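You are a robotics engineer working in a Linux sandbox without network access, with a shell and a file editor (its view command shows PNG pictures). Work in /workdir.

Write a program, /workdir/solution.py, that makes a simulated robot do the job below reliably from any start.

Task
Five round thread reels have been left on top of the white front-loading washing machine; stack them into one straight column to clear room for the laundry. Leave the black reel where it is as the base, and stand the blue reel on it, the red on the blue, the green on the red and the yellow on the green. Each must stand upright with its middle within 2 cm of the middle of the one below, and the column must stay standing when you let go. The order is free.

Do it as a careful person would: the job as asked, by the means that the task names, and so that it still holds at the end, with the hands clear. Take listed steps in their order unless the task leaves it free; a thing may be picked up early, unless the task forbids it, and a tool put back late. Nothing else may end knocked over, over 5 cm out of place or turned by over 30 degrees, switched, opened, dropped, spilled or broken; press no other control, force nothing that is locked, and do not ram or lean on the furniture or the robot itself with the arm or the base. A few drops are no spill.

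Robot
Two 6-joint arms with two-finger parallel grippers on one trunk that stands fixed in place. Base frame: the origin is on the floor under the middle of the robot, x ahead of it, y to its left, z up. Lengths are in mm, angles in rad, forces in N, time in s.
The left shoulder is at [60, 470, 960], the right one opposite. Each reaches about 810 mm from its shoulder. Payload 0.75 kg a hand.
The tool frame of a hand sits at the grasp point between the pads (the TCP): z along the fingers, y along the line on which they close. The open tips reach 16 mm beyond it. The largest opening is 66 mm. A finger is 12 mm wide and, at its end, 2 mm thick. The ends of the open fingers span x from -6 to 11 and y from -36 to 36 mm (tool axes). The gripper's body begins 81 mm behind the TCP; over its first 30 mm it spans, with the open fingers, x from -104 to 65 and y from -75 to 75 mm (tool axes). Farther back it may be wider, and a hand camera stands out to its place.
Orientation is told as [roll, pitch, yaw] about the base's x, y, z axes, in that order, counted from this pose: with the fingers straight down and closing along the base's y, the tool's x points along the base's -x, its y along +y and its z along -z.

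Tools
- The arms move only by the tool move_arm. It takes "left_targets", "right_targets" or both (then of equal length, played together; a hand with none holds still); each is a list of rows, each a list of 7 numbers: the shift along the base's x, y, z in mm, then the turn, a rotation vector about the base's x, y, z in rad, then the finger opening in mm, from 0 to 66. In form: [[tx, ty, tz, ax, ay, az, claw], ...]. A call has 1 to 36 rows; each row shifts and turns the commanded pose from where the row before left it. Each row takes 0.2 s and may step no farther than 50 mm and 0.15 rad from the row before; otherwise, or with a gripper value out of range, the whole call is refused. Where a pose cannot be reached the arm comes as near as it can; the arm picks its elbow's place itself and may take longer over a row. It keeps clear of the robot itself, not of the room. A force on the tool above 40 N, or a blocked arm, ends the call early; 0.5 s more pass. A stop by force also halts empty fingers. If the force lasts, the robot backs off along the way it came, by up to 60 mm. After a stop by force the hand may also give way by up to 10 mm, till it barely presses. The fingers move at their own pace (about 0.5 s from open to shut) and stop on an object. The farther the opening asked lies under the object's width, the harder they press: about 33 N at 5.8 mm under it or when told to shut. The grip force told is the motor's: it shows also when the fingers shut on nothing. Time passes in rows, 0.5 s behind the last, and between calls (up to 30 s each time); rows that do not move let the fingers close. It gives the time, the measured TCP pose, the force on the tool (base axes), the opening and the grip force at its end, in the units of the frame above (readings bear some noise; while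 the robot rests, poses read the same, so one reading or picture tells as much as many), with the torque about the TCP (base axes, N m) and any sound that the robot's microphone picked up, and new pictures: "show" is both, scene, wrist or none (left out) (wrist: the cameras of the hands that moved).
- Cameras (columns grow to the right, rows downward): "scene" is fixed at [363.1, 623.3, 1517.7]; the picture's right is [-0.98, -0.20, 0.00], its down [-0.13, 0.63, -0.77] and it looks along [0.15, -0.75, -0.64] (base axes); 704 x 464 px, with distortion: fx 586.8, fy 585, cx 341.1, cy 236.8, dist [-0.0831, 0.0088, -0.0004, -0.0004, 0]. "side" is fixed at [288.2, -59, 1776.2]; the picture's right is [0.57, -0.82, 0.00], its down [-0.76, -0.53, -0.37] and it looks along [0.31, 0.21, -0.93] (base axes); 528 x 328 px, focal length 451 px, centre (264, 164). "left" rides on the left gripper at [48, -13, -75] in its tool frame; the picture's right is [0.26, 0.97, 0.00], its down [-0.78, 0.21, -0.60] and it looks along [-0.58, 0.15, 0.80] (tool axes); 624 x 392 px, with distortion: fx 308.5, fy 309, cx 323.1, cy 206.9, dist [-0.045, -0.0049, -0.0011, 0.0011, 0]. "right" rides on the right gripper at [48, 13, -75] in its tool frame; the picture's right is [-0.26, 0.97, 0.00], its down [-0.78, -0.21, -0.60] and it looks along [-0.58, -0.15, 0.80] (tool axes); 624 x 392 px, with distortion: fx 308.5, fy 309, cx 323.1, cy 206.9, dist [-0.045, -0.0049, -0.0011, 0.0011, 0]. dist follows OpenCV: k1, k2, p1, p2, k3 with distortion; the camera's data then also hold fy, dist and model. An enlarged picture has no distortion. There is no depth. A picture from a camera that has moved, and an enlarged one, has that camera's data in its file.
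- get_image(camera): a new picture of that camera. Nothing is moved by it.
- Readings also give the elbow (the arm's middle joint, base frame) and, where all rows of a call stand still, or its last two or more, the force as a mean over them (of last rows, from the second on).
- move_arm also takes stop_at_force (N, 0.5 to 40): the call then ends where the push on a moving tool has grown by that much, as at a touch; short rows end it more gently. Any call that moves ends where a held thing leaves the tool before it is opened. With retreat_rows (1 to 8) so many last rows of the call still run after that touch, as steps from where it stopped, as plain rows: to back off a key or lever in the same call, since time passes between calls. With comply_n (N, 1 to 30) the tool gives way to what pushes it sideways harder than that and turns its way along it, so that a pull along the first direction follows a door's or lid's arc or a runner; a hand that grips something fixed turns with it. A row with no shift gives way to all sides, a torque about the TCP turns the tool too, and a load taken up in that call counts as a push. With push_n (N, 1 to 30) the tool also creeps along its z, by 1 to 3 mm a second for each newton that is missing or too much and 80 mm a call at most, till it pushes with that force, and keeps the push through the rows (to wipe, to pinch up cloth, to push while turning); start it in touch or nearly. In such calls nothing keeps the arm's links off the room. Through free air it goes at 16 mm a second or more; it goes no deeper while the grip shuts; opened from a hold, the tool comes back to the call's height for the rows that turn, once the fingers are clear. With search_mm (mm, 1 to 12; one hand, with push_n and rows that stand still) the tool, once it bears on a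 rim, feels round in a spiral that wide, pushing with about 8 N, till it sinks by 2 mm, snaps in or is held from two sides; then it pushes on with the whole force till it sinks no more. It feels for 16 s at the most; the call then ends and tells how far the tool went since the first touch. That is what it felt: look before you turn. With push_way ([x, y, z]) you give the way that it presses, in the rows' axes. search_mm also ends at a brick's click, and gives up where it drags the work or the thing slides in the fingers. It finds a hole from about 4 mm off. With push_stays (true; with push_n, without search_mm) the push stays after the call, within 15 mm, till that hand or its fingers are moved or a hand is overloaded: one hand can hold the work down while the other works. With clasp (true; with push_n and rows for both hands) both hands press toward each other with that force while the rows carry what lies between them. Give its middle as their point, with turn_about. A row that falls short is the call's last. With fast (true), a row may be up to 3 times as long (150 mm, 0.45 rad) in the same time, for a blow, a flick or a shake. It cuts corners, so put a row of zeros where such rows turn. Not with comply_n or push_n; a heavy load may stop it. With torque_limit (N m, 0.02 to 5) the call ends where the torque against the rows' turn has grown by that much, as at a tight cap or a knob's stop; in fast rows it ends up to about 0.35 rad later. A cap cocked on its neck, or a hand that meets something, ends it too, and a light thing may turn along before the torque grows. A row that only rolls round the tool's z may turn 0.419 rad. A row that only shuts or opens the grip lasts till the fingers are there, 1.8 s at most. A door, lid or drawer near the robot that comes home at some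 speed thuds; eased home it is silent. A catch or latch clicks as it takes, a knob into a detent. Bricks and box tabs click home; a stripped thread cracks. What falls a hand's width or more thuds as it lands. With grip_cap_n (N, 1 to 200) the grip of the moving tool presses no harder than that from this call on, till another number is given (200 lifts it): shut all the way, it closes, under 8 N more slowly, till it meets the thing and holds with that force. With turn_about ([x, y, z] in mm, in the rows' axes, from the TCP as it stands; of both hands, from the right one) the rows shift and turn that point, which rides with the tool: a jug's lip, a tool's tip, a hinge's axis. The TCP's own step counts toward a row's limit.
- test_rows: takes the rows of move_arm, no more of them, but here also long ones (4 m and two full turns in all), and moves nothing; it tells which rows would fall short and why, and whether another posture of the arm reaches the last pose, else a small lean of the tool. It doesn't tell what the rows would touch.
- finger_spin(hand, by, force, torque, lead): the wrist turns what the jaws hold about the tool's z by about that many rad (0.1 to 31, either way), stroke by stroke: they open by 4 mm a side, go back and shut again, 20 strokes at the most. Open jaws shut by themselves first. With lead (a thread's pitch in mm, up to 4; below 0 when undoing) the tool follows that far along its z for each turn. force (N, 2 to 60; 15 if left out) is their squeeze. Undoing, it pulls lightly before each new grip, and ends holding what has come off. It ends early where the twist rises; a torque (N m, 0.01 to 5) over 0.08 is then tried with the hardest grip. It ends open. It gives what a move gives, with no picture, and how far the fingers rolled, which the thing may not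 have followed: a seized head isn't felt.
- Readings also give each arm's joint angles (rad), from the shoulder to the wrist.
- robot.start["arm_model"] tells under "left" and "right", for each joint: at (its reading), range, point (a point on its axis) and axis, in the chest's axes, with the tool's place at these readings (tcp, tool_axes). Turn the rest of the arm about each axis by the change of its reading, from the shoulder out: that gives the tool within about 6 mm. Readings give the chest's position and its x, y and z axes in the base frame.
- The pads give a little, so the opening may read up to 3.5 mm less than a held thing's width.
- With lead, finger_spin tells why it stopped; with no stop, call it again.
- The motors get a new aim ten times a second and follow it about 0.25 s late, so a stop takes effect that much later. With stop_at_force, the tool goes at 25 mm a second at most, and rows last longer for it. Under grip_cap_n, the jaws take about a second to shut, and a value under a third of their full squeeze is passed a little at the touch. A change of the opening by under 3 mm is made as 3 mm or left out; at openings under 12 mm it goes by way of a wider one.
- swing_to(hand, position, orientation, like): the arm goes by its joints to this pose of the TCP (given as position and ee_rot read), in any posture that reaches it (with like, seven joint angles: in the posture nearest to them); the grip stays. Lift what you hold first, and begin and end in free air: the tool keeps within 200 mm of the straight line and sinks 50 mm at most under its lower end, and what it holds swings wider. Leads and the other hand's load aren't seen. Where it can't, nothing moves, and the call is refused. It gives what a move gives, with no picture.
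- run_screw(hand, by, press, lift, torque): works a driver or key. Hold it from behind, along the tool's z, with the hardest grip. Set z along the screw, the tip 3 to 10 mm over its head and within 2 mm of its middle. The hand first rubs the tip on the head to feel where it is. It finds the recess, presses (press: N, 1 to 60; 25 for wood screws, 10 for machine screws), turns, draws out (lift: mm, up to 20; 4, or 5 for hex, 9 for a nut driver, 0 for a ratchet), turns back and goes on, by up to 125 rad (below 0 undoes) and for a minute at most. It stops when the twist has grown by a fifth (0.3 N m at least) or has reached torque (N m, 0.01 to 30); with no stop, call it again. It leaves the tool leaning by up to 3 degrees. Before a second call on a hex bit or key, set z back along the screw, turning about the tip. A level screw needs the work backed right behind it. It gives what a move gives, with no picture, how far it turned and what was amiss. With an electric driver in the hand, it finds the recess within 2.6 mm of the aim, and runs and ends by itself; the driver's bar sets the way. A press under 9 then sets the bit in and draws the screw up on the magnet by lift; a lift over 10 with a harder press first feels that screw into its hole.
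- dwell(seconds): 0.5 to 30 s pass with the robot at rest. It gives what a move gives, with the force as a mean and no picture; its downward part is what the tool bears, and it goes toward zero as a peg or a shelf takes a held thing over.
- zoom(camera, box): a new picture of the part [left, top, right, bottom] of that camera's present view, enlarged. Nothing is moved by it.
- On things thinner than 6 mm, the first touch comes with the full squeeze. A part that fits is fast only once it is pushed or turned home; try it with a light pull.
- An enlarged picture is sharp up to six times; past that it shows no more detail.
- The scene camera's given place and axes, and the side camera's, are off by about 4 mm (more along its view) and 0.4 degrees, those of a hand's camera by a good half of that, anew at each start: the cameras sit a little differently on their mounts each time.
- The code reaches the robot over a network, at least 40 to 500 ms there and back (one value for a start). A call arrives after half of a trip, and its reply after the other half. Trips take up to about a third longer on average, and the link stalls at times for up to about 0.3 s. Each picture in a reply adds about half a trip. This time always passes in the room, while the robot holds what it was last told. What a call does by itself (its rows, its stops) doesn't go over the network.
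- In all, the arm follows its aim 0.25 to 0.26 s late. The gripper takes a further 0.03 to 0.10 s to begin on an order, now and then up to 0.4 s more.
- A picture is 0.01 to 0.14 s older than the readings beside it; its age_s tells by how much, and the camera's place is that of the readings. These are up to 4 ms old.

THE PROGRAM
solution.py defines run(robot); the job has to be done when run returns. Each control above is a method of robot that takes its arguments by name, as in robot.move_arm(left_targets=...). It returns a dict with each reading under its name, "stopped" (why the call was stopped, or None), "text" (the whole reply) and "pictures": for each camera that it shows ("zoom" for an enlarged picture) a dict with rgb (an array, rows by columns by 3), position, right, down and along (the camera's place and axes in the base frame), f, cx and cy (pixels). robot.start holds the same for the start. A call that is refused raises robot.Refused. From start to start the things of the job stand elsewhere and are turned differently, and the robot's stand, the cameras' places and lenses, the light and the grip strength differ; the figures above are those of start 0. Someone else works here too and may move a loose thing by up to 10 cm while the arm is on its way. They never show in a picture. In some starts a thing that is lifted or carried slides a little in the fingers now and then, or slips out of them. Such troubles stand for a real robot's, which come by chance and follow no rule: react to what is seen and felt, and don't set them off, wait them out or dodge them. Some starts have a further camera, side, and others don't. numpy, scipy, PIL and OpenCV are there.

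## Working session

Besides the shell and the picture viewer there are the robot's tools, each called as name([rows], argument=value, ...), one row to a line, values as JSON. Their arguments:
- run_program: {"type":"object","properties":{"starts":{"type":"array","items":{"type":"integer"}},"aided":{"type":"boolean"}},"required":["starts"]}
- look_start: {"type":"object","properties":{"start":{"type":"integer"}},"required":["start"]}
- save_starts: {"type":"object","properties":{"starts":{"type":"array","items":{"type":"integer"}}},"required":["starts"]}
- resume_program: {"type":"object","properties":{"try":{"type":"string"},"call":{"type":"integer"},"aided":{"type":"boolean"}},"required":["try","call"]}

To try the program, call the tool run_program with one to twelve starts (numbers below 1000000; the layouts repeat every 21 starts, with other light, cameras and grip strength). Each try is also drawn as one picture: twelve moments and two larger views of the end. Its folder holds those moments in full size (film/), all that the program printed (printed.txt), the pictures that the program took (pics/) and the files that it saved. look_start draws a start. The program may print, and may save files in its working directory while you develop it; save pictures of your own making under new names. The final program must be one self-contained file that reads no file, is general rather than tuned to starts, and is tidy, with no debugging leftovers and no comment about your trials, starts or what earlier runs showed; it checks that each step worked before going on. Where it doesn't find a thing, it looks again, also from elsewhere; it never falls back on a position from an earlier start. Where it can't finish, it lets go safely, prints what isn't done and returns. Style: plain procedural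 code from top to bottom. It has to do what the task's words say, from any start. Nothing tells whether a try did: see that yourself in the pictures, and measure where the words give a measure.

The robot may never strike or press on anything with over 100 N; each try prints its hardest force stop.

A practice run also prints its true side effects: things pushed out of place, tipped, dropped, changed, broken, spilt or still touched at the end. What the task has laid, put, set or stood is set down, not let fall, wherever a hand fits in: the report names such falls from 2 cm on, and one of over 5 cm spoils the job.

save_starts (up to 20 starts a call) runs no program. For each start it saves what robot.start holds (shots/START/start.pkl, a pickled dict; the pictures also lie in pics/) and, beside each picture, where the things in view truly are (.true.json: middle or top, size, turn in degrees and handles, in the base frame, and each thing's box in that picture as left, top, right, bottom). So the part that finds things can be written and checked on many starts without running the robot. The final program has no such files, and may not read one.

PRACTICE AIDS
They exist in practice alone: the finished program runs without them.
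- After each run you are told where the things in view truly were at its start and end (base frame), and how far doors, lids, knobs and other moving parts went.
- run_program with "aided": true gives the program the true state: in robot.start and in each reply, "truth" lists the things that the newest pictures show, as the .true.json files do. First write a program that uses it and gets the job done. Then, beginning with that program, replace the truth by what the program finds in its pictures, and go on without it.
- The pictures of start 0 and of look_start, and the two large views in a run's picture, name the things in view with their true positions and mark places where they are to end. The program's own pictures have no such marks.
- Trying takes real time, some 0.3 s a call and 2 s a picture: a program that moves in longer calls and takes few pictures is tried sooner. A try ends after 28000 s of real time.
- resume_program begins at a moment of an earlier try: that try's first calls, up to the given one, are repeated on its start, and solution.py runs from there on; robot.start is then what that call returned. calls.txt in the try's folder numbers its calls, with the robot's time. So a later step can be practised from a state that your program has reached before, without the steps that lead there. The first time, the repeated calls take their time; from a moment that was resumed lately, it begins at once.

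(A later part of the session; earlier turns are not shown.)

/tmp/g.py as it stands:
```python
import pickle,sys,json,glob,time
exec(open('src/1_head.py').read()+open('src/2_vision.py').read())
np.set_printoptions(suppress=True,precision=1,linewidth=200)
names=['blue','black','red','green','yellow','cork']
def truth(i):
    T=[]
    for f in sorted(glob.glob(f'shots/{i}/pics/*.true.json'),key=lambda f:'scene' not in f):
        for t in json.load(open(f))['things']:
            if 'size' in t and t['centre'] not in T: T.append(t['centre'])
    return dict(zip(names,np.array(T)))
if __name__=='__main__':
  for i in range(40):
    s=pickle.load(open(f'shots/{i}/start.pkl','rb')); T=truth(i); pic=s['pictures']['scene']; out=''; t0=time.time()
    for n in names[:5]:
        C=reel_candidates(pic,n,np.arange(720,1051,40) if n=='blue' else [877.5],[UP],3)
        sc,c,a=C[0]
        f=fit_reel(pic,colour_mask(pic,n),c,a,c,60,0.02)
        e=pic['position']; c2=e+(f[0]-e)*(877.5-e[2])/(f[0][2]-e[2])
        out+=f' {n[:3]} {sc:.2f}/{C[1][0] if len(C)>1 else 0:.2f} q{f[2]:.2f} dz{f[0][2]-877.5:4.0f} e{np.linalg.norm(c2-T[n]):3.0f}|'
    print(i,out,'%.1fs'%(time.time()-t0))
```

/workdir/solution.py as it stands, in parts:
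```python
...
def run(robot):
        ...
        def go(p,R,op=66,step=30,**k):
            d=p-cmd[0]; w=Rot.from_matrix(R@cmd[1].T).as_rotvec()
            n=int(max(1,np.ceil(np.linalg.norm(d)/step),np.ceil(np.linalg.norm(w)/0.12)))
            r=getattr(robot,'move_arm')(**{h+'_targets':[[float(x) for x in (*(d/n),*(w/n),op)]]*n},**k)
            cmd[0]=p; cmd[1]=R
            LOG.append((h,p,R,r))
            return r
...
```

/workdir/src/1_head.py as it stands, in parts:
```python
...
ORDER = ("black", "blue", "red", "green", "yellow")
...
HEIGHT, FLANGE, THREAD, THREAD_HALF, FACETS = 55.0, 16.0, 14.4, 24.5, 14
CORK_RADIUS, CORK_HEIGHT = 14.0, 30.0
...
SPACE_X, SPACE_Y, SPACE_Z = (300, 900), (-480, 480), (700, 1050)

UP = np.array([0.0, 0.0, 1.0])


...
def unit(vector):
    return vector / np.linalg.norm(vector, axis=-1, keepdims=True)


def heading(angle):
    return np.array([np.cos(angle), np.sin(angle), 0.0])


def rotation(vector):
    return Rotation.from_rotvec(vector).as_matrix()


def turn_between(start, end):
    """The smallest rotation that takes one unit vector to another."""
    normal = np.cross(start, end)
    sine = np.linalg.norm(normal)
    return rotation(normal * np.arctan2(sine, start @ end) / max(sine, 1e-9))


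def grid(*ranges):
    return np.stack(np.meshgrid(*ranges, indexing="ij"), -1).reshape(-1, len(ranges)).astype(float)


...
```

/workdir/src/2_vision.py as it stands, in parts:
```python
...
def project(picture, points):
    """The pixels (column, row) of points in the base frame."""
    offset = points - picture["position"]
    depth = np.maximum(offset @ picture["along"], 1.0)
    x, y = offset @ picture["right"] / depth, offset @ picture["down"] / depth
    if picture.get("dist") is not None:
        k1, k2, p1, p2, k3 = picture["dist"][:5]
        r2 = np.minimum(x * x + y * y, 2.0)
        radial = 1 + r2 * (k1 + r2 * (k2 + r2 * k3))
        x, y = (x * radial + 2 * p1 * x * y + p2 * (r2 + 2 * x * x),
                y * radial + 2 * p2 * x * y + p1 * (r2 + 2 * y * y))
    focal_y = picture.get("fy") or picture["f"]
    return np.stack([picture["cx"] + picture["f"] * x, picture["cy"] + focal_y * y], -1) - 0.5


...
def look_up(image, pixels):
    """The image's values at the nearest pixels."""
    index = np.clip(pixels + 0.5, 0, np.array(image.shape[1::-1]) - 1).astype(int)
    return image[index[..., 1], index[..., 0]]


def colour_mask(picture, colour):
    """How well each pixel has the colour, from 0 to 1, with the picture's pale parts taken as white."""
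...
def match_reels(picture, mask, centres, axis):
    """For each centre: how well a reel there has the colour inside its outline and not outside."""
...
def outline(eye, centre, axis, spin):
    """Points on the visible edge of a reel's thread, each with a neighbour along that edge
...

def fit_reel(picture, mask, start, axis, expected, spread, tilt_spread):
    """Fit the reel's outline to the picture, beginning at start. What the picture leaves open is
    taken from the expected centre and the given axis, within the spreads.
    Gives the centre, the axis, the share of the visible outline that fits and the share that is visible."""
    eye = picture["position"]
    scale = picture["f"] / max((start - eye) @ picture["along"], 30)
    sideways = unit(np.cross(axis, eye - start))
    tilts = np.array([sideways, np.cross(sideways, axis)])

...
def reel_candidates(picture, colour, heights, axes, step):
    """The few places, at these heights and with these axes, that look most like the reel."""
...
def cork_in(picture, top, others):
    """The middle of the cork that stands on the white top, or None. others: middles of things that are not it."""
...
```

```bash
cd /workdir; python3 - <<'E'
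s=open('src/1_head.py').read()
s=s.replace('''UP = np.array([0.0, 0.0, 1.0])
''','''# Joints: waist, shoulder, elbow, forearm roll, wrist bend, wrist spin. A joint starts to move
# only once its command leads it, so commands are sent ahead by this band of friction.
FRICTION_BAND = np.array([7, 40, 14, 0, 7, 0]) * 1e-3
LEAD_LIMIT = np.array([40, 70, 70, 30, 50, 30]) * 1e-3

PITCHES = np.radians(np.arange(25, 56, 5))      # slants of the fingers below the level
SWINGS = np.radians(np.arange(-60, 61, 10))     # turns of the fingers off the arm's direction
OPEN_WIDE, OPEN_TO_PICK = 66.0, 58.0

UP = np.array([0.0, 0.0, 1.0])


class Setback(Exception):
    """A step did not work as planned; the robot backs off and looks again."""
''')
open('src/1_head.py','w').write(s)
E
cat > src/3_arm.py <<'E'

# ---------------------------------------------------------------- arms
# A pose is (position, rotation matrix) of the TCP. The arm reads its pose some millimetres and
# degrees off; "shift" and "tilt" take a reading to the room, as the hand's camera last found them.

def new_arm(start, name):
    model = start["arm_model"][name]
    shoulder, elbow, wrist = (np.array(model["point"][i]) for i in (1, 3, 5))
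    arm = {"name": name, "shoulder": shoulder + start["chest position"],
           "upper": np.linalg.norm(elbow - shoulder), "fore": np.linalg.norm(wrist - elbow),
           "hand": np.linalg.norm(model["tcp"] - wrist), "joints": np.zeros(6),
           "shift": np.zeros(3), "tilt": np.eye(3), "grip": OPEN_WIDE, "held": None,
           "lead": np.zeros(6), "band": FRICTION_BAND.copy(), "way": np.zeros(6)}
    take_reading(arm, start)
    arm["home"] = arm["aim"] = arm["read"]
    return arm


def take_reading(arm, reply):
    name = arm["name"]
    turn = Rotation.from_euler("xyz", reply[name + "_ee_rot"]).as_matrix() @ np.diag([-1.0, 1.0, -1.0])
    arm["read"] = (np.array(reply[name + "_position"]), turn)
    arm["joints"] = joints_for(arm, arm["read"], arm["joints"])
    arm["opening"] = reply[name + "_opening"]


def in_room(arm, pose):
    return pose[0] + arm["shift"], arm["tilt"] @ pose[1]


def as_read(arm, pose):
    return pose[0] - arm["shift"], arm["tilt"].T @ pose[1]


def hand_pose(arm):
    return in_room(arm, arm["read"])


def spare_reach(arm, pose):
    """How much farther the wrist could be from the shoulder at this read pose."""
    return arm["upper"] + arm["fore"] - np.linalg.norm(pose[0] - arm["hand"] * pose[1][:, 2] - arm["shoulder"])


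def forearm_frame(joints):
    return Rotation.from_euler("ZY", [joints[0], joints[2] - joints[1]]).as_matrix()


def joints_for(arm, pose, near):
    """The joint angles for a read pose, elbow up, with the wrist turned as little as may be."""
    upper, fore = arm["upper"], arm["fore"]
    wrist = pose[0] - arm["hand"] * pose[1][:, 2] - arm["shoulder"]
    distance = np.clip(np.linalg.norm(wrist), 100, upper + fore - 2)
    elbow = np.arccos((distance ** 2 - upper ** 2 - fore ** 2) / (2 * upper * fore))
    rise = np.arcsin(unit(wrist)[2]) + np.arcsin(fore * np.sin(elbow) / distance)
    base = np.array([np.arctan2(wrist[1], wrist[0]), rise, elbow])
    x, y, z = (forearm_frame(base).T @ pose[1]).T
    angles = np.array([np.arctan2(z[1], -z[2]), np.arccos(np.clip(z[0], -1, 1)), np.arctan2(y[0], -x[0])])
    both = (np.array([angles, angles * [1, -1, 1] + [np.pi, 0, np.pi]]) + np.pi) % (2 * np.pi) - np.pi
    return np.r_[base, both[np.argmin(np.abs(both[:, 0] - near[3] / 2))]]


def elbow_at(arm, joints):
    return arm["shoulder"] + arm["upper"] * (np.cos(joints[1]) * heading(joints[0]) + np.sin(joints[1]) * UP)


def pose_at(arm, joints):
    """The read pose at these joint angles."""
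    forearm = forearm_frame(joints)
    hand = forearm @ Rotation.from_euler("XYX", joints[3:]).as_matrix()
    return (elbow_at(arm, joints) + arm["fore"] * forearm[:, 0] + arm["hand"] * hand[:, 0],
            hand[:, ::-1] * [-1, 1, 1])


def rows_to(arm, pose):
    """The rows that take the commanded pose to this read pose."""
    shift = pose[0] - arm["aim"][0]
    turn = Rotation.from_matrix(pose[1] @ arm["aim"][1].T).as_rotvec()
    count = int(max(np.linalg.norm(shift) / 48, np.linalg.norm(turn) / 0.145)) + 1
    arm["aim"] = pose
    return [[*map(float, np.r_[shift, turn] / count), arm["grip"]]] * count


def send(robot, arm, rows):
    """Play the rows, and see that they ran through and that a held reel is still there."""
    for first in range(0, len(rows), 36):
        reply = robot.move_arm(**{arm["name"] + "_targets": rows[first:first + 36]})
        take_reading(arm, reply)
        if reply["stopped"]:
            arm["aim"], arm["lead"], arm["way"] = arm["read"], np.zeros(6), np.zeros(6)
        if arm["held"] and arm["opening"] < THREAD:
            colour, arm["held"] = arm["held"]["colour"], None
            raise Setback(f"the {colour} reel slipped out of the fingers")
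        if reply["stopped"]:
            raise Setback(f"the {arm['name']} arm was stopped: {reply['stopped']}")


def set_grip(robot, arm, opening):
    arm["grip"] = float(opening)
    send(robot, arm, rows_to(arm, arm["aim"]) * 2)


def move(robot, arm, poses, pace=14.0):
    """Go through the poses by the joints, pace mm a row, easing into each and leading the friction."""
    rows, joints, way = [], arm["joints"], arm["way"]
    for pose in poses:
        goal = joints_for(arm, as_read(arm, pose), joints)
        change, last_way = goal - joints, way
        way = np.sign(change) * (np.abs(change) > 0.0007)
        lead = arm["lead"] + way * arm["band"] / 2
        distance = np.linalg.norm(pose_at(arm, goal)[0] - pose_at(arm, joints)[0])
        count = 2 + int(max(distance / pace, np.abs(change).max() / (0.005 * pace)))
        for share in (1 - np.cos(np.linspace(0, np.pi, count + 1))) / 2:
            rows += rows_to(arm, pose_at(arm, joints + share * change + lead))
        joints = goal
    send(robot, arm, rows)

    # What the joints fell short by corrects the lead, or the band after a short move back.
    short = goal - arm["joints"]
    if abs(goal[4]) < 0.25:
        short[[3, 5]] = 0
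    turned_back = (way * last_way < 0) & (np.abs(change - short) > 0.004) & (distance < 60)
    band = np.clip(arm["band"] + turned_back * way * short * 0.6, 0.7 * FRICTION_BAND, 1.4 * FRICTION_BAND)
    arm["lead"] = np.clip(arm["lead"] + np.abs(way) * short - way * (band - arm["band"]) / 2, -LEAD_LIMIT, LEAD_LIMIT)
    arm["band"], arm["way"] = band, way


def settle(robot, arm, pose, within):
    """Move to the pose, and again while the reading is not within so many mm of it."""
    if spare_reach(arm, as_read(arm, pose)) < 2:
        raise Setback(f"the {arm['name']} arm does not reach that far")
    for _ in range(4):
        move(robot, arm, [pose], pace=8.0)
        if np.linalg.norm(hand_pose(arm)[0] - pose[0]) < within:
            return


def hand_picture(robot, arm):
    """A new picture of the hand's camera, with the camera's place in the room."""
    reply = robot.get_image(camera=arm["name"])
    picture = dict(reply["pictures"][arm["name"]])
    if arm["name"] + "_position" in reply:
        take_reading(arm, reply)
    picture["position"] = hand_pose(arm)[0] + arm["tilt"] @ (picture["position"] - arm["read"][0])
    for key in ("right", "down", "along"):
        picture[key] = arm["tilt"] @ picture[key]
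    return picture

E
cat > src/4_plan.py <<'E'

# ---------------------------------------------------------------- planning

def hand_shape(opening):
    """Points on the fingers, their rail, the camera, its mount and the wrist, in the tool frame."""
    points = []
    for back, side in itertools.product(np.linspace(0, 96, 13), (-1, 1)):
        low, high, thick = max(-6 - 0.3 * back, -28), min(11 + 0.23 * back, 28), min(2 + 0.33 * back, 24)
        points += [[x, side * (opening / 2 + y), 16 - back]
                   for x, y in ((low, 0), (high, 0), (low, thick), (high, thick), ((low + high) / 2, thick))]
    points += [[x, y, z] for x, z in ((45, -72), (56, -76), (65, -88), (56, -100)) for y in (-24, 0, 24)]
    return np.vstack([points, grid((-28, 28), np.linspace(-75, 75, 11), (-81, -110)),
                      grid((-55, -104), (-24, 0, 24), (-104, -148)),
                      grid((-38, 0, 38), (-38, 0, 38), (-140, -170, -200))])


def reel_shape(centre, axis):
    """Points round a reel."""
    around = np.array([FLANGE * heading(a) + h * UP for a in np.arange(12) * np.pi / 6
                       for h in (-HEIGHT / 2, 0, HEIGHT / 2)])
    return centre + around @ turn_between(UP, axis).T


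def obstacles(room, arm, without=None):
    """What the arm has to keep clear of, as upright cylinders (x, y, radius, top)."""
    found = [[*cork[:2], radius, room["top"] + CORK_HEIGHT] for cork, radius in room["corks"]]
    found += [[*hand_pose(other)[0][:2], 80, np.inf] for other in room["arms"] if other is not arm]
    for colour, (centre, axis) in room["reels"].items():
        if colour != without:
            rise = HEIGHT / 2 * abs(axis[2]) + FLANGE * np.hypot(*axis[:2])
            found += [[*(centre + h * axis)[:2], FLANGE, centre[2] + rise] for h in (-22, 0, 22)]
    return np.array(found)


def clearance(arm, joints, shape, things, top):
    """The least distance of the hand and forearm from the things; nearness to the top counts less."""
    position, turn = in_room(arm, pose_at(arm, joints))
    forearm = np.linspace(position - arm["hand"] * turn[:, 2], elbow_at(arm, joints) + arm["shift"], 10)
    points = np.vstack([position + shape @ turn.T, forearm])
    beside = np.linalg.norm(points[:, None, :2] - things[:, :2], axis=2) - things[:, 2]
    above = points[:, None, 2] - things[:, 3]
    gaps = np.where((beside > 0) & (above > 0), np.hypot(beside, above), np.maximum(beside, above)).min(1)
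    gaps[-len(forearm):] -= 40
    return min(gaps.min(), 3 * (points[:len(hand_shape(0)), 2].min() - top))


def rate(arm, poses, shape, things, top):
    """How good a way through these poses is; -inf where it is out of reach or not clear."""
    spare = min(spare_reach(arm, as_read(arm, pose)) for pose in poses)
    if spare < 8:
        return -np.inf
    path = [np.zeros(6)]
    for pose in poses:
        path.append(joints_for(arm, as_read(arm, pose), path[-1]))
    path = np.array(path[1:])
    if np.abs(path[:, [3, 5]]).max() > 2.9 or np.abs(path[:, 4]).max() > 1.8 or np.ptp(path[:, 5]) > np.pi:
        return -np.inf
    gap = min(clearance(arm, joints, shape, things, top) for joints in np.vstack([path, (path[1:] + path[:-1]) / 2]))
    if gap < 2:
        return -np.inf
    return min(gap, 24) - 0.5 * max(20 - spare, 0) - 25 * max(0.3 - np.abs(path[-2:, 4]).min(), 0)


def grip_turn(axis, way, pitch):
    """The hand's rotation at a reel: the fingers come along way, slanted toward the reel's foot."""
    z = np.cos(pitch) * way - np.sin(pitch) * axis
    x = -np.sin(pitch) * way - np.cos(pitch) * axis
    return np.column_stack([x, np.cross(z, x), z])


def bearing(arm, point):
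    return np.arctan2(*(point - arm["shoulder"])[1::-1])


def is_upright(reel):
    return abs(reel[1][2]) > 0.95


def grip_rise(pitch):
    """How far above the reel's middle it is gripped, so that the camera stays off the top."""
    return max(0.5, 65 * np.cos(pitch) - 88 * np.sin(pitch) + 12 - HEIGHT / 2)


def pick_poses(reel, axis, way, pitch):
    """From the first look at a reel to the grasp."""
    turn = grip_turn(axis, way, pitch)
    if is_upright(reel):
        grasp, look = reel[0] + grip_rise(pitch) * axis, grip_turn(axis, way, max(pitch, np.radians(48)))
    else:
        grasp, look = reel[0] - (6 + 28 * abs(turn[2, 1])) * way, turn
    return [(grasp - 140 * look[:, 2] + 12 * look[:, 0], look)] + [(grasp - back * turn[:, 2], turn) for back in (65, 25, 0)]


def best_pick(room, arm, colour, reel, pitch):
    """The best rating and poses for taking the reel at this pitch."""
    things, shape = obstacles(room, arm, colour), hand_shape(OPEN_TO_PICK)
    if is_upright(reel):
        ways = [(UP, heading(bearing(arm, reel[0]) + swing), 3 * abs(swing)) for swing in SWINGS]
    else:
        down = unit(reel[1] * reel[1][2] - UP)
        ways = [(sign * reel[1], rotation(roll * reel[1]) @ down, 12 * abs(roll))
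                for sign in (-1, 1) for roll in np.linspace(-0.4, 0.4, 7)]
    options = [(pick_poses(reel, axis, way, pitch), cost) for axis, way, cost in ways]
    return max(((rate(arm, poses, shape, things, room["top"]) - cost, poses) for poses, cost in options),
               key=lambda option: option[0])


def place_pose(held, target, way, back, lift):
    """The hand's pose with the held reel upright, so far behind and above its target."""
    turn = grip_turn(UP, way, np.arcsin(-held["axis"][2]))
    turn = turn_between(turn @ held["axis"], UP) @ turn
    return target - turn @ held["centre"] - back * way + lift * UP, turn


def place_poses(held, target, way):
    """From the first look at the target to just above it, along a line that keeps in view
    what lies under the held reel."""
    pitch = np.arcsin(-held["axis"][2])
    position, turn = place_pose(held, target, way, 90, 58)
    look = (position, rotation(max(np.radians(45) - pitch, 0) * np.cross(UP, way)) @ turn)
    return [look] + [place_pose(held, target, way, back, 6 + back * np.tan(pitch - 0.12)) for back in (35, 12, 0)]


def best_place(room, arm, held, target):
    """The best rating and direction of approach for standing the held reel at the target."""
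    things, shape = obstacles(room, arm, held["colour"]), hand_shape(OPEN_TO_PICK)
    things = things[np.linalg.norm(things[:, :2] - target[:2], axis=1) > 15]
    options = [(heading(bearing(arm, target) + swing), 3 * abs(swing)) for swing in SWINGS]
    return max(((rate(arm, place_poses(held, target, way), shape, things, room["top"]) - cost, way)
                for way, cost in options), key=lambda option: option[0])


def best_carry(room, arm, colour, reel, target):
    """The best rating and pick poses for one arm to take the reel to the target."""
    best = (-np.inf, None)
    for pitch in PITCHES:
        pick_rating, poses = best_pick(room, arm, colour, reel, pitch)
        pitch_cost = 14 * abs(pitch - np.radians(46))
        if pick_rating - pitch_cost > best[0]:
            axis = np.array([-np.cos(pitch), 0, -np.sin(pitch)])
            held = {"colour": colour, "axis": axis, "centre": -grip_rise(pitch) * axis}
            rating = min(pick_rating, best_place(room, arm, held, target)[0]) - pitch_cost
            best = max(best, (rating, poses), key=lambda option: option[0])
    return best


def free_spots(room, colour):
    """Free places on the top, among where the reels stood at first, the easiest for both arms first."""
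    spots = grid(np.arange(*SPACE_X, 15), np.arange(*SPACE_Y, 15), [room["top"] + HEIGHT / 2])
    spots = spots[room["ground"].find_simplex(spots[:, :2]) >= 0]
    things = obstacles(room, room["arms"][0], colour)
    free = (np.linalg.norm(spots[:, None, :2] - things[:, :2], axis=2) - things[:, 2]).min(1)
    far = np.max([np.linalg.norm(spots - arm["shoulder"], axis=1) for arm in room["arms"]], axis=0)
    chosen = []
    for spot in spots[np.argsort(far - 3 * np.minimum(free, 90))]:
        if all(np.linalg.norm(spot - other) > 35 for other in chosen):
            chosen.append(spot)
    return chosen[:6]


def plan_carry(room, colour, target):
    """Which arm takes the reel, how, and to where: the target, or a free spot for the other arm to go on from."""
    reel = room["reels"][colour]
    plans = [(*best_carry(room, arm, colour, reel, target), arm, target) for arm in room["arms"]]
    if max(plan[0] for plan in plans) < 12:
        for spot in free_spots(room, colour):
            onward = max(best_carry(room, arm, colour, (spot, UP), target)[0] for arm in room["arms"])
            for arm in room["arms"] if onward > -np.inf else ():
                rating, poses = best_carry(room, arm, colour, reel, spot)
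                plans.append((min(rating, onward) - 6, poses, arm, spot))
    rating, poses, arm, goal = max(plans, key=lambda plan: plan[0])
    if rating == -np.inf:
        raise Setback(f"no clear grasp reaches the {colour} reel")
    return arm, poses, goal


def travel(robot, room, arm, pose):
    """Go to a pose by the shortest clear way, drawing the hand in and up on the way where needed."""
    things, shape, held = obstacles(room, arm), hand_shape(arm["grip"]), arm["held"]
    if held:
        shape = np.vstack([shape, reel_shape(held["centre"], held["axis"])])
    start, routes = hand_pose(arm), []
    for inward, lift in itertools.product((0, 60, 120, 180), (0, 50, 100)):
        ends = [(p - inward * heading(bearing(arm, p)) + lift * UP, turn) for p, turn in (start, pose)]
        for vias in ([], ends[:1], ends[1:], ends)[slice(1, 4) if inward or lift else slice(1)]:
            if any(not 8 < spare_reach(arm, as_read(arm, via)) < 380 for via in vias):
                continue
            path = [arm["joints"]]
            for step in vias + [pose]:
                path += list(np.linspace(path[-1], joints_for(arm, as_read(arm, step), path[-1]), 11)[1:])
            gaps = [clearance(arm, joints, shape, things, room["top"]) for joints in path]
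            routes.append((min(min(gaps), 40) - 0.005 * (inward + lift + 30) * len(vias), vias))
    move(robot, arm, max(routes, key=lambda route: route[0])[1] + [pose], pace=20.0)

E
cat > src/5_job.py <<'E'

# ---------------------------------------------------------------- finding things

def search(picture, room, colour):
    """The likeliest places (centre, axis) of a reel in a picture, standing at any level or lying."""
    if room["top"] is None:
        found = reel_candidates(picture, colour, np.arange(*SPACE_Z, 40), [UP], 3)
    else:
        found = (reel_candidates(picture, colour, room["top"] + HEIGHT * (np.arange(5) + 0.5), [UP], 3)
                 + reel_candidates(picture, colour, [room["top"] + FLANGE],
                                   [heading(angle) for angle in np.arange(12) * np.pi / 12], 3))
    return [(centre, axis) for _, centre, axis in sorted(found, key=lambda candidate: -candidate[0])[:4]]


def confirm(picture, room, colour, centre, axis):
    """The reel's centre and axis if its outline fits there, at a height where a reel can rest; else None."""
    mask, eye = colour_mask(picture, colour), picture["position"]
    centres = eye + np.outer(np.linspace(0.85, 1.15, 11), centre - eye)
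    centres = (centres[:, None] + grid((-3, 0, 3), (-3, 0, 3)) @ [picture["right"], picture["down"]]).reshape(-1, 3)
    centre = centres[match_reels(picture, mask, centres, axis).argmax()]
    centre, axis, quality, _ = fit_reel(picture, mask, centre, axis, centre, 60, 0.03 if axis[2] else 0.15)
    if quality < 0.45:
        return None
    if is_upright((centre, axis)):
        axis = UP
    if room["top"] is None:
        return centre, axis
    if is_upright((centre, axis)):
        height = room["top"] + HEIGHT * (np.clip(np.floor((centre[2] - room["top"]) / HEIGHT), 0, 4) + 0.5)
    else:
        height, axis = room["top"] + FLANGE, unit(axis * [1, 1, 0])
    if abs(height - centre[2]) > 35:
        return None
    return eye + (centre - eye) * (height - eye[2]) / (centre[2] - eye[2]), axis


def find_from_fixed(robot, room, camera, picture, colour):
    """Find a reel in a fixed camera's picture and measure it in an enlarged one."""
    size = np.array(picture["rgb"].shape[1::-1])
    for centre, axis in search(picture, room, colour):
        corner = np.clip(project(picture, centre) - size / 10, 0, size - size / 5)
        box = [int(value) for value in (*corner, *(corner + size / 5))]
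        reel = confirm(robot.zoom(camera=camera, box=box)["pictures"]["zoom"], room, colour, centre, axis)
        if reel:
            return reel
    return None


def find_from_hands(robot, room, missing, last_seen):
    """Look over the top with the hands' cameras, beginning where the reels were last seen."""
    height = np.mean(SPACE_Z) if room["top"] is None else room["top"] + HEIGHT / 2
    sweep = [np.array([np.mean(SPACE_X), y, height]) for y in (0, 200, -200)]
    for point in [last_seen[colour][0] for colour in missing if colour in last_seen] + sweep:
        for arm in sorted(room["arms"], key=lambda arm: np.linalg.norm(point - arm["shoulder"])):
            if all(colour in room["reels"] for colour in missing):
                return
            if arm["held"]:
                continue
            way = heading(bearing(arm, point))
            distance = np.clip((point - arm["shoulder"]) @ way - 230, 330, 450)
            position = arm["shoulder"] + distance * way
            position[2] = max(point[2] + 110, height + 180)
            slope = np.arctan2(position[2] - point[2] + 30, np.linalg.norm((point - position)[:2]) + 80)
            travel(robot, room, arm, (position, grip_turn(UP, way, slope + 0.25)))
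            picture = hand_picture(robot, arm)
            for colour in missing:
                for centre, axis in search(picture, room, colour) if colour not in room["reels"] else ():
                    reel = confirm(picture, room, colour, centre, axis)
                    if reel:
                        room["reels"][colour] = reel
                        break
            park(robot, room, arm)


def survey(robot, room):
    """Find all reels that are not in a hand, and the cork."""
    held = [arm["held"]["colour"] for arm in room["arms"] if arm["held"]]
    last_seen, room["reels"], pictures = room["reels"], {}, {}
    for camera in room["cameras"]:
        missing = [colour for colour in ORDER[::-1] if colour not in held and colour not in room["reels"]]
        if missing or not room["corks"]:
            pictures[camera] = robot.get_image(camera=camera)["pictures"][camera]
        for colour in missing:
            reel = find_from_fixed(robot, room, camera, pictures[camera], colour)
            if reel:
                room["reels"][colour] = reel
    missing = [colour for colour in ORDER if colour not in held and colour not in room["reels"]]
    if missing:
        print("looking with the hands for:", ", ".join(missing))
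        find_from_hands(robot, room, missing, last_seen)
    if room["top"] is None and room["reels"]:
        heights = np.array([centre[2] for centre, _ in room["reels"].values()])
        room["top"] = np.median(heights[heights < heights.min() + 35]) - HEIGHT / 2
        survey(robot, room)
    elif room["top"] is not None:
        update_cork(robot, room, pictures)


def update_cork(robot, room, pictures):
    """Note where the cork stands; what only a hand's camera shows gets a wider margin."""
    others = [room["reels"][colour][0] for colour in ("yellow",) if colour in room["reels"]]
    for picture in pictures.values():
        cork = cork_in(picture, room["top"], others)
        if cork is not None:
            room["corks"] = [(cork, CORK_RADIUS + 4)]
            return
    if not room["corks"]:
        corks = [cork_in(hand_picture(robot, arm), room["top"], others) for arm in room["arms"]]
        room["corks"] = [(cork, CORK_RADIUS + 30) for cork in corks if cork is not None]


def something_moved(robot, room):
    """Whether the fixed camera now shows a loose reel, or the cork, elsewhere than it was."""
    picture = robot.get_image(camera="scene")["pictures"]["scene"]
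    if room["corks"]:
        update_cork(robot, room, {"scene": picture})
    for colour, (centre, axis) in room["reels"].items():
        if np.median(look_up(colour_mask(picture, "white"), project(picture, reel_shape(centre, axis) / 4 + 0.75 * centre))) > 0.5:
            nearby = centre + grid(*[np.arange(-9, 10, 3)] * 2, [0])
            if match_reels(picture, colour_mask(picture, colour), nearby, axis).max() < 0.2:
                return colour
    return None


def register(arm, picture, colour, reel, reach):
    """Find a reel of known place in the hand's picture, within reach of where the hand expects it,
    and correct the hand's place and tilt by it."""
    centre, axis = reel
    mask, steps = colour_mask(picture, colour), np.linspace(-reach, reach, 2 * int(reach / 2.2) + 1)
    offsets = grid(steps, steps, np.linspace(-reach, reach, 7))
    sight_line = unit(centre - picture["position"])
    sideways = unit(np.cross(axis, sight_line))
    centres = centre + offsets @ [sideways, np.cross(sight_line, sideways), sight_line]
    scores = match_reels(picture, mask, centres, axis) - 0.08 * np.linalg.norm(offsets, axis=1) / reach
    seen, seen_axis, quality, _ = fit_reel(picture, mask, centres[scores.argmax()], axis, centre, reach / 3, reach / 500)
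    if quality < 0.35 or np.linalg.norm(seen - centre) > 1.5 * reach:
        return False
    correction, position = turn_between(seen_axis, axis), hand_pose(arm)[0]
    arm["tilt"] = correction @ arm["tilt"]
    arm["shift"] = arm["shift"] + centre - position - correction @ (seen - position)
    return True


def measure_held(arm, picture):
    """Measure how the reel sits in the fingers, where it may have slid or turned."""
    held, (position, turn) = arm["held"], hand_pose(arm)
    mask, steps = colour_mask(picture, held["colour"]), np.arange(-20, 21, 2)
    offsets = grid(steps, (-3, 0, 3), steps)
    centres, options = position + (held["centre"] + offsets) @ turn.T, []
    for angle in np.linspace(-0.6, 0.6, 7):
        axis = turn @ rotation([0, angle, 0]) @ held["axis"]
        scores = match_reels(picture, mask, centres, axis) - 0.003 * np.linalg.norm(offsets, axis=1) - 0.1 * abs(angle)
        options.append((scores.max(), centres[scores.argmax()], axis))
    _, centre, axis = max(options, key=lambda option: option[0])
    centre, axis, quality, _ = fit_reel(picture, mask, centre, axis, centre, 10, 0.2)
    if quality < 0.35:
        raise Setback(f"the {held['colour']} reel is not seen in the fingers")
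    held["centre"], held["axis"] = turn.T @ (centre - position), turn.T @ axis


# ---------------------------------------------------------------- handling reels

def back_off(robot, arm):
    position, turn = hand_pose(arm)
    move(robot, arm, [(position - 75 * turn[:, 2] + 8 * UP, turn)], pace=8.0)


def park(robot, room, arm):
    if not arm["held"]:
        arm["grip"] = OPEN_WIDE
    travel(robot, room, arm, in_room(arm, arm["home"]))


def pick(robot, room, arm, colour, poses):
    """Close in on the reel under the eye of the hand's camera, grip it and lift it."""
    reel = room["reels"][colour]
    arm["grip"] = OPEN_TO_PICK
    travel(robot, room, arm, poses[0])
    if not register(arm, hand_picture(robot, arm), colour, reel, 45):
        raise Setback(f"the {colour} reel is not where it was")
    for step, (pose, reach) in enumerate(zip(poses, (14, 12, 8, 6))):
        for _ in range(3):
            settle(robot, arm, pose, 3.0 if step < 2 else 1.5)
            if not register(arm, hand_picture(robot, arm), colour, reel, reach):
                raise Setback(f"the {colour} reel is not where it was")
            miss = pose[1].T @ (hand_pose(arm)[0] - pose[0])
            if step < 3 or (abs(miss[1]) < 1.5 and np.linalg.norm(miss) < 3):
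                break
        moved = something_moved(robot, room) if step < 2 else None
        if moved:
            raise Setback(f"the {moved} reel is not where it was")
    position, turn = hand_pose(arm)
    set_grip(robot, arm, 2 * FLANGE + 6)
    set_grip(robot, arm, 0)
    if not 1.5 * THREAD < arm["opening"] < 2 * FLANGE + 4:
        set_grip(robot, arm, OPEN_TO_PICK)
        raise Setback(f"the fingers did not close on the {colour} reel")
    axis = turn.T @ reel[1]
    arm["held"] = {"colour": colour, "centre": turn.T @ (reel[0] - position), "axis": -np.sign(axis[0]) * axis}
    del room["reels"][colour]
    move(robot, arm, [(position + 25 * UP, turn), (poses[1][0] + 35 * UP, turn)], pace=8.0)
    measure_held(arm, hand_picture(robot, arm))


def foot_offset(arm, target):
    """How far the held reel's foot is beside its place, and its rim's lowest point above it."""
    position, turn = hand_pose(arm)
    axis = turn @ arm["held"]["axis"]
    offset = position + turn @ arm["held"]["centre"] - HEIGHT / 2 * axis - (target - HEIGHT / 2 * UP)
    return np.hypot(*offset[:2]), offset[2] - FLANGE * np.hypot(*axis[:2])


def let_go(robot, room, arm, place):
    colour, arm["held"] = arm["held"]["colour"], None
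    room["reels"][colour] = (place, UP)
    set_grip(robot, arm, 2 * FLANGE + 4)
    set_grip(robot, arm, OPEN_WIDE if place[2] > room["top"] + HEIGHT else OPEN_TO_PICK)
    if arm["opening"] < OPEN_TO_PICK - 6:
        raise Setback("the fingers did not open")


def stack(robot, room, arm, base, way):
    """Stand the held reel on the base reel, measuring one against the other all the way down."""
    held, reel = arm["held"], room["reels"][base]
    target = reel[0] + HEIGHT * UP

    def look(reach):
        picture = hand_picture(robot, arm)
        measure_held(arm, picture)
        if not register(arm, picture, base, reel, reach):
            raise Setback(f"the {base} reel is not where it was")

    travel(robot, room, arm, place_poses(held, target, way)[0])
    look(40)
    for step, reach in enumerate((14, 10, 7, 6)):
        settle(robot, arm, place_poses(held, target, way)[step], 3.0 if step == 0 else 1.2)
        look(reach)
    for _ in range(14):
        beside, gap = foot_offset(arm, target)
        if gap < 0.7 and beside < 3:
            let_go(robot, room, arm, target)
            return
        if beside > (1.5 if gap > 4 else 3):
            if gap < 4:
                position, turn = hand_pose(arm)
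                move(robot, arm, [(position + 7 * UP, turn)], pace=4.0)
            settle(robot, arm, place_pose(held, target, way, 0, 6), 0.8)
        else:
            position, turn = hand_pose(arm)
            move(robot, arm, [(position - (gap + 0.2 if gap < 3.5 else gap - 2.2) * UP, turn)], pace=1.5)
        look(5)
    raise Setback(f"the {held['colour']} reel could not be lined up with the {base} one")


def set_down(robot, room, arm, spot, way):
    """Stand the held reel on the top, lowering it till the hand sinks no more."""
    held = arm["held"]
    travel(robot, room, arm, place_poses(held, spot, way)[1])
    measure_held(arm, hand_picture(robot, arm))
    settle(robot, arm, place_pose(held, spot, way, 0, 22), 2.0)
    measure_held(arm, hand_picture(robot, arm))
    settle(robot, arm, place_pose(held, spot, way, 0, 12), 2.0)
    stalls, lead = 0, arm["lead"]
    for _ in range(18):
        position, turn = hand_pose(arm)
        move(robot, arm, [(position - 2.5 * UP, turn)], pace=4.0)
        stalls = stalls + 1 if position[2] - hand_pose(arm)[0][2] < 1.0 else 0
        if stalls == 0:
            lead = arm["lead"]
        elif stalls == 2:
            let_go(robot, room, arm, spot)
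            arm["lead"] = lead
            return
    raise Setback("the top was not felt under the reel")


def column_height(room):
    """How many reels, from the black one up, stand as they should."""
    below = None
    for level, colour in enumerate(ORDER):
        reel = room["reels"].get(colour)
        if not reel or not is_upright(reel) or abs(reel[0][2] - room["top"] - HEIGHT * (level + 0.5)) > HEIGHT / 2:
            return level
        if below is not None and np.linalg.norm((reel[0] - below)[:2]) > FLANGE:
            return level
        below = reel[0]
    return len(ORDER)


def deliver(robot, room, arm, level, spot):
    """Stack the held reel if it is the next one and this arm can; else stand it on a free spot."""
    held = arm["held"]
    if spot is None and level > 0 and held["colour"] == ORDER[level]:
        rating, way = best_place(room, arm, held, room["reels"][ORDER[level - 1]][0] + HEIGHT * UP)
        if rating > -np.inf:
            stack(robot, room, arm, ORDER[level - 1], way)
            return
    for spot in ([] if spot is None else [spot]) + free_spots(room, held["colour"]):
        rating, way = best_place(room, arm, held, spot)
        if rating > -np.inf:
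            set_down(robot, room, arm, spot, way)
            return
    raise Setback(f"there is no place to stand the {held['colour']} reel")


def run(robot):
    arms = [new_arm(robot.start, name) for name in ("left", "right")]
    room = {"arms": arms, "top": None, "reels": {}, "corks": [], "ground": None,
            "cameras": [name for name in ("scene", "side") if name in robot.start["pictures"]]}
    for _ in range(12):
        survey(robot, room)
        if room["ground"] is None:
            room["ground"] = Delaunay([centre[:2] for centre, _ in room["reels"].values()], qhull_options="QJ")
        level = column_height(room)
        if level == len(ORDER):
            print("done: the five reels stand in one column")
            return
        arm, spot = next((arm for arm in arms if arm["held"]), None), None
        try:
            if arm is None:
                target = room["reels"][ORDER[level - 1]][0] + HEIGHT * UP
                arm, poses, goal = plan_carry(room, ORDER[level], target)
                spot = None if goal is target else goal
                pick(robot, room, arm, ORDER[level], poses)
            deliver(robot, room, arm, level, spot)
        except Setback as setback:
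            print(setback)
        if arm:
            back_off(robot, arm)
            park(robot, room, arm)
E
cat > src/debug.py <<'E'


# ======== DEBUG
import time as _time, traceback as _tb
np.set_printoptions(suppress=True, precision=1, linewidth=200)
_TILES=[]; _N=[0]; _LABEL=['']
def _wrap(name):
    def deco(f):
        old=globals()[name]
        globals()[name]=lambda *a,**k: f(old,*a,**k)
    return deco
@_wrap('fit_reel')
def _(old,picture,mask,start,axis,*a):
    r=old(picture,mask,start,axis,*a)
    im=np.ascontiguousarray(picture['rgb'][:,:,::-1]).copy()
    px=project(picture,outline(picture['position'],r[0],r[1],0.1)[0])
    for p in px[::2]: cv2.circle(im,(int(round(p[0])),int(round(p[1]))),1,(255,0,255),-1)
    c=np.clip(px.mean(0),[110,110],np.array(im.shape[1::-1])-110).astype(int)
    im=cv2.resize(im[c[1]-110:c[1]+110,c[0]-110:c[0]+110],(176,176),interpolation=cv2.INTER_AREA)
    cv2.putText(im,'%d q%.2f v%.2f'%(len(_TILES),r[2],r[3]),(2,170),0,0.45,(0,255,255),1)
    _TILES.append(im); _LABEL[0]='#%d q%.2f v%.2f'%(len(_TILES)-1,r[2],r[3])
    return r
@_wrap('confirm')
def _(old,picture,room,colour,c,a):
    r=old(picture,room,colour,c,a)
    if r is None or room['top'] is None: print('   confirm',colour,_LABEL[0],c,None if r is None else r[0])
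    return r
@_wrap('survey')
def _(old,robot,room):
    old(robot,room); print('SURVEY top %.1f'%(room['top'] or 0),{k:(v[0].round(1).tolist()+([] if v[1][2] else v[1].round(2).tolist())) for k,v in room['reels'].items()},[(c.round().tolist(),r) for c,r in room['corks']])
@_wrap('register')
def _(old,arm,picture,colour,reel,reach):
    s,t=arm['shift'],arm['tilt']; r=old(arm,picture,colour,reel,reach)
    print('   reg',colour,reach,r,_LABEL[0],'dshift',arm['shift']-s,'shift',arm['shift'],'tilt',np.degrees(Rotation.from_matrix(arm['tilt']).as_rotvec()))
    return r
@_wrap('measure_held')
def _(old,arm,picture):
    try: old(arm,picture)
    finally:
        h=arm['held']; print('   held',_LABEL[0],h['centre'],'pitch %.1f roll %.1f'%(np.degrees(np.arcsin(-h['axis'][2])),np.degrees(h['axis'][1])),'open',arm['opening'])
@_wrap('move')
def _(old,robot,arm,poses,pace=14.0):
    p0=hand_pose(arm)[0]; old(robot,arm,poses,pace); p,R=hand_pose(arm)
    print('      move',arm['name'][0],len(poses),'by',poses[-1][0]-p0,'err',p-poses[-1][0],np.degrees(Rotation.from_matrix(R@poses[-1][1].T).as_rotvec()),'lead',(arm['lead']*1e3).round(),'band',(arm['band']*1e3).round()[[0,1,2,4]],'wrist',arm['joints'][3:])
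@_wrap('foot_offset')
def _(old,arm,target):
    r=old(arm,target); print('   FOOT beside %.1f gap %.1f'%r); return r
@_wrap('plan_carry')
def _(old,room,colour,target):
    t=_time.process_time(); arm,poses,goal=old(room,colour,target); z=poses[-1][1][:,2]
    print('PLAN',colour,arm['name'],'pitch %.0f swing %.0f'%(np.degrees(np.arcsin(-z[2])),np.degrees(np.arctan2(z[1],z[0])-bearing(arm,poses[-1][0]))),'direct' if goal is target else 'RELAY',goal,'rate %.1f'%rate(arm,poses,hand_shape(OPEN_TO_PICK),obstacles(room,arm,colour),room['top']),'cpu %.1f'%(_time.process_time()-t))
    return arm,poses,goal
class _Robot:
    def __init__(s,r): s._r=r; s.start=r.start; s.Refused=r.Refused
    def __getattr__(s,n):
        def call(**k):
            r=getattr(s._r,n)(**k); _N[0]+=1
            odd=[l for l in r['text'].split('\n') if not l.startswith(('t:','left_','right_','chest','left joints','right joints')) and 'times; it has' not in l]
            if n=='move_arm' and (r['stopped'] or odd): print('!!! call',_N[0],'t',r.get('t'),r['stopped'],odd)
            if _N[0]==1: print(n,list(r),r['text'][:200])
            return r
        return call
@_wrap('run')
def _(old,robot):
    try: old(_Robot(robot))
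    except Exception: print('CRASH',_tb.format_exc())
    finally:
        T=_TILES+[np.zeros((176,176,3),np.uint8)]*(-len(_TILES)%60)
        for b in range(0,len(T),60):
            cv2.imwrite('fits%d.jpg'%(b//60),np.vstack([np.hstack(T[b+i:b+i+10]) for i in range(0,60,10)]))
E
cat > build.sh <<'E'
#!/bin/sh
cd /workdir; cat src/1_head.py src/2_vision.py src/3_arm.py src/4_plan.py src/5_job.py > solution.py
[ "$1" = debug ] && cat src/debug.py >> solution.py
python3 -c "import ast;ast.parse(open('/workdir/solution.py').read())"
E
chmod +x build.sh; ./build.sh
cat > /tmp/p.py <<'E'
exec(open('/tmp/g.py').read().split("if __name__")[0])
exec(open('solution.py').read())
s=pickle.load(open('shots/0/start.pkl','rb'))
for n in ('left','right'):
    a=new_arm(s,n); p,R=pose_at(a,a['joints']); print(a['joints'].round(3).tolist(),s[n+'_joint angles'],p-a['read'][0],abs(R-a['read'][1]).max(),a['upper'],a['fore'],a['hand'])
for i in range(21):
    s=pickle.load(open(f'shots/{i}/start.pkl','rb')); T=truth(i)
    arms=[new_arm(s,n) for n in ('left','right')]
    room={'arms':arms,'top':850,'reels':{n:(T[n]+[0,0,.5],UP) for n in ORDER},'corks':[(T['cork'],18)],'ground':Delaunay([T[n][:2] for n in ORDER])}
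    out='';t0=time.time()
    for lv in range(1,5):
        for k in range(3):
            c=ORDER[lv]; target=room['reels'][ORDER[lv-1]][0]+55*UP
            arm,poses,goal=plan_carry(room,c,target); z=poses[-1][1][:,2]
            out+=' %s:%s p%.0f s%.0f r%.0f%s'%(c[0],arm['name'][0],np.degrees(np.arcsin(-z[2])),np.degrees(np.arctan2(z[1],z[0])-bearing(arm,poses[-1][0])),rate(arm,poses,hand_shape(58),obstacles(room,arm,c),850),' |' if goal is target else ' ->%s'%goal[:2])
            room['reels'][c]=(goal,UP)
            if goal is target: break
    print(i,out,'%.0fs'%(time.time()-t0))
E
python3 /tmp/p.py
```

```text
[-0.87, 1.281, 1.219, -0.0, 1.647, -0.868] [0.869, 0.094, 0.0, 1.415, 0.0, 1.646, 0.867] [-0. -0.  0.] 4.891920202254596e-16 305.82051925925447 300.0417804239936 199.71725013127934
[1.051, 1.087, 0.85, -0.001, 1.819, 1.05] [1.051, 0.288, 0.0, 1.047, 0.0, 1.819, 1.049] [-0.  0.  0.] 5.204170427930421e-16 305.85055174055185 299.98548298209363 199.71514714713052
0  b:l p45 s-20 r24 | r:l p35 s-0 r24 | g:l p40 s-20 r24 | y:r p50 s0 r24 ->[540. -75.] y:l p35 s10 r24 | 6s
1  b:l p45 s-20 r24 | r:l p40 s10 r24 | g:l p40 s-20 r24 | y:r p40 s-0 r23 ->[570. -45.] y:l p35 s20 r23 | 5s
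2  b:l p45 s-20 r24 | r:l p45 s-0 r24 | g:l p45 s-10 r24 | y:r p45 s-0 r24 ->[525. -60.] y:l p40 s0 r24 | 6s
3  b:l p45 s-20 r24 | r:r p45 s20 r15 | g:l p45 s-20 r24 | y:r p30 s10 r24 | 2s
4  b:r p45 s-10 r24 | r:r p45 s-20 r24 | g:l p45 s-10 r24 | y:r p30 s-20 r24 | 2s
5  b:r p45 s20 r24 | r:r p45 s-20 r24 | g:l p25 s-20 r24 | y:r p50 s-0 r24 | 2s
6  b:r p45 s0 r24 | r:r p40 s-20 r24 | g:l p30 s-20 r24 | y:r p30 s-20 r24 | 2s
7  b:l p40 s-20 r24 | r:r p40 s-50 r24 | g:l p30 s-20 r24 | y:r p30 s20 r24 | 2s
8  b:r p45 s0 r24 | r:r p45 s-20 r24 | g:l p25 s-20 r24 | y:r p35 s-20 r24 | 2s
9  b:r p45 s0 r24 | r:r p45 s-20 r24 | g:l p45 s0 r24 ->[540.  45.] g:r p45 s0 r24 | y:r p45 s20 r24 | 6s
10  b:l p45 s-20 r24 | r:l p35 s0 r23 | g:l p45 s-50 r19 | y:r p45 s-0 r24 ->[555.   0.] y:l p45 s0 r24 | 7s
11  b:l p45 s-20 r24 | r:l p45 s-0 r24 | g:l p45 s0 r24 | y:r p40 s0 r24 ->[510. 105.] y:l p40 s-20 r24 | 6s
12  b:l p45 s-20 r24 | r:r p55 s10 r24 ->[525. -15.] r:l p45 s10 r24 | g:l p45 s-0 r24 | y:r p45 s0 r24 ->[525. -60.] y:l p40 s0 r24 | 14s
13  b:r p35 s10 r24 | r:r p55 s20 r24 | g:l p45 s0 r24 ->[525.   0.] g:r p45 s0 r24 | y:r p45 s10 r24 | 8s
14  b:l p50 s0 r24 ->[540.   0.] b:r p45 s0 r24 | r:r p55 s10 r23 | g:l p45 s0 r24 ->[540.  45.] g:r p45 s0 r24 | y:r p35 s40 r16 | 18s
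15  b:r p45 s-0 r24 | r:r p45 s-60 r24 | g:l p45 s0 r24 ->[540.   0.] g:r p45 s0 r24 | y:r p40 s-20 r24 | 7s
16  b:r p45 s0 r24 | r:r p45 s-20 r24 | g:r p40 s-10 r24 | y:r p45 s20 r24 | 2s
17  b:l p50 s0 r24 | r:l p40 s0 r23 | g:l p45 s0 r24 | y:r p45 s0 r24 ->[540. -90.] y:l p40 s0 r24 | 7s
18  b:r p45 s0 r24 | r:r p55 s10 r24 | g:l p40 s-10 r24 | y:r p40 s-20 r24 | 2s
19  b:l p45 s-20 r24 | r:r p45 s-20 r24 | g:l p40 s-10 r24 | y:r p30 s-20 r24 | 2sTraceback (most recent call last):
  File "/tmp/p.py", line 14, in <module>
    arm,poses,goal=plan_carry(room,c,target); z=poses[-1][1][:,2]
                   ~~~~~~~~~~^^^^^^^^^^^^^^^
  File "<string>", line 575, in plan_carry
Setback: no clear grasp reaches the yellow reel
```

```bash
cd /workdir; python3 - <<'E'
s=open('src/4_plan.py').read()
s=s.replace('''    position, turn = place_pose(held, target, way, 90, 58)
    look = (position, rotation(max(np.radians(45) - pitch, 0) * np.cross(UP, way)) @ turn)
''','''    look_pitch = np.clip(pitch, np.radians(38), np.radians(50))
    position, turn = place_pose(held, target, way, 100, 42 + 200 * (look_pitch - np.radians(38)))
    look = (position, rotation((look_pitch - pitch) * np.cross(UP, way)) @ turn)
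''')
s=s.replace("points[:len(hand_shape(0)), 2].min()","points[:, 2].min()")
s=s.replace("PITCHES = np.radians(np.arange(25, 56, 5))","PITCHES = np.radians(np.arange(20, 56, 5))")
open('src/4_plan.py','w').write(s)
s=open('src/1_head.py').read()
s=s.replace("PITCHES = np.radians(np.arange(25, 56, 5))","PITCHES = np.radians(np.arange(20, 56, 5))")
open('src/1_head.py','w').write(s)
E
./build.sh; sed -i 's/for i in range(21):/for i in [int(a) for a in sys.argv[1:]] or range(21):/' /tmp/p.py; python3 /tmp/p.py 20 7 | tail -2; ./build.sh debug
```

```text
20  b:l p20 s0 r24 | r:r p55 s10 r24 ->[570.   0.] r:r p35 s-20 r24 | g:l p45 s0 r24 ->[570.  45.] g:r p30 s-20 r24 | y:r p20 s30 r19 | 10s
7  b:l p40 s-20 r24 | r:r p40 s-50 r24 | g:l p30 s-20 r24 | y:r p25 s10 r24 | 1s
```

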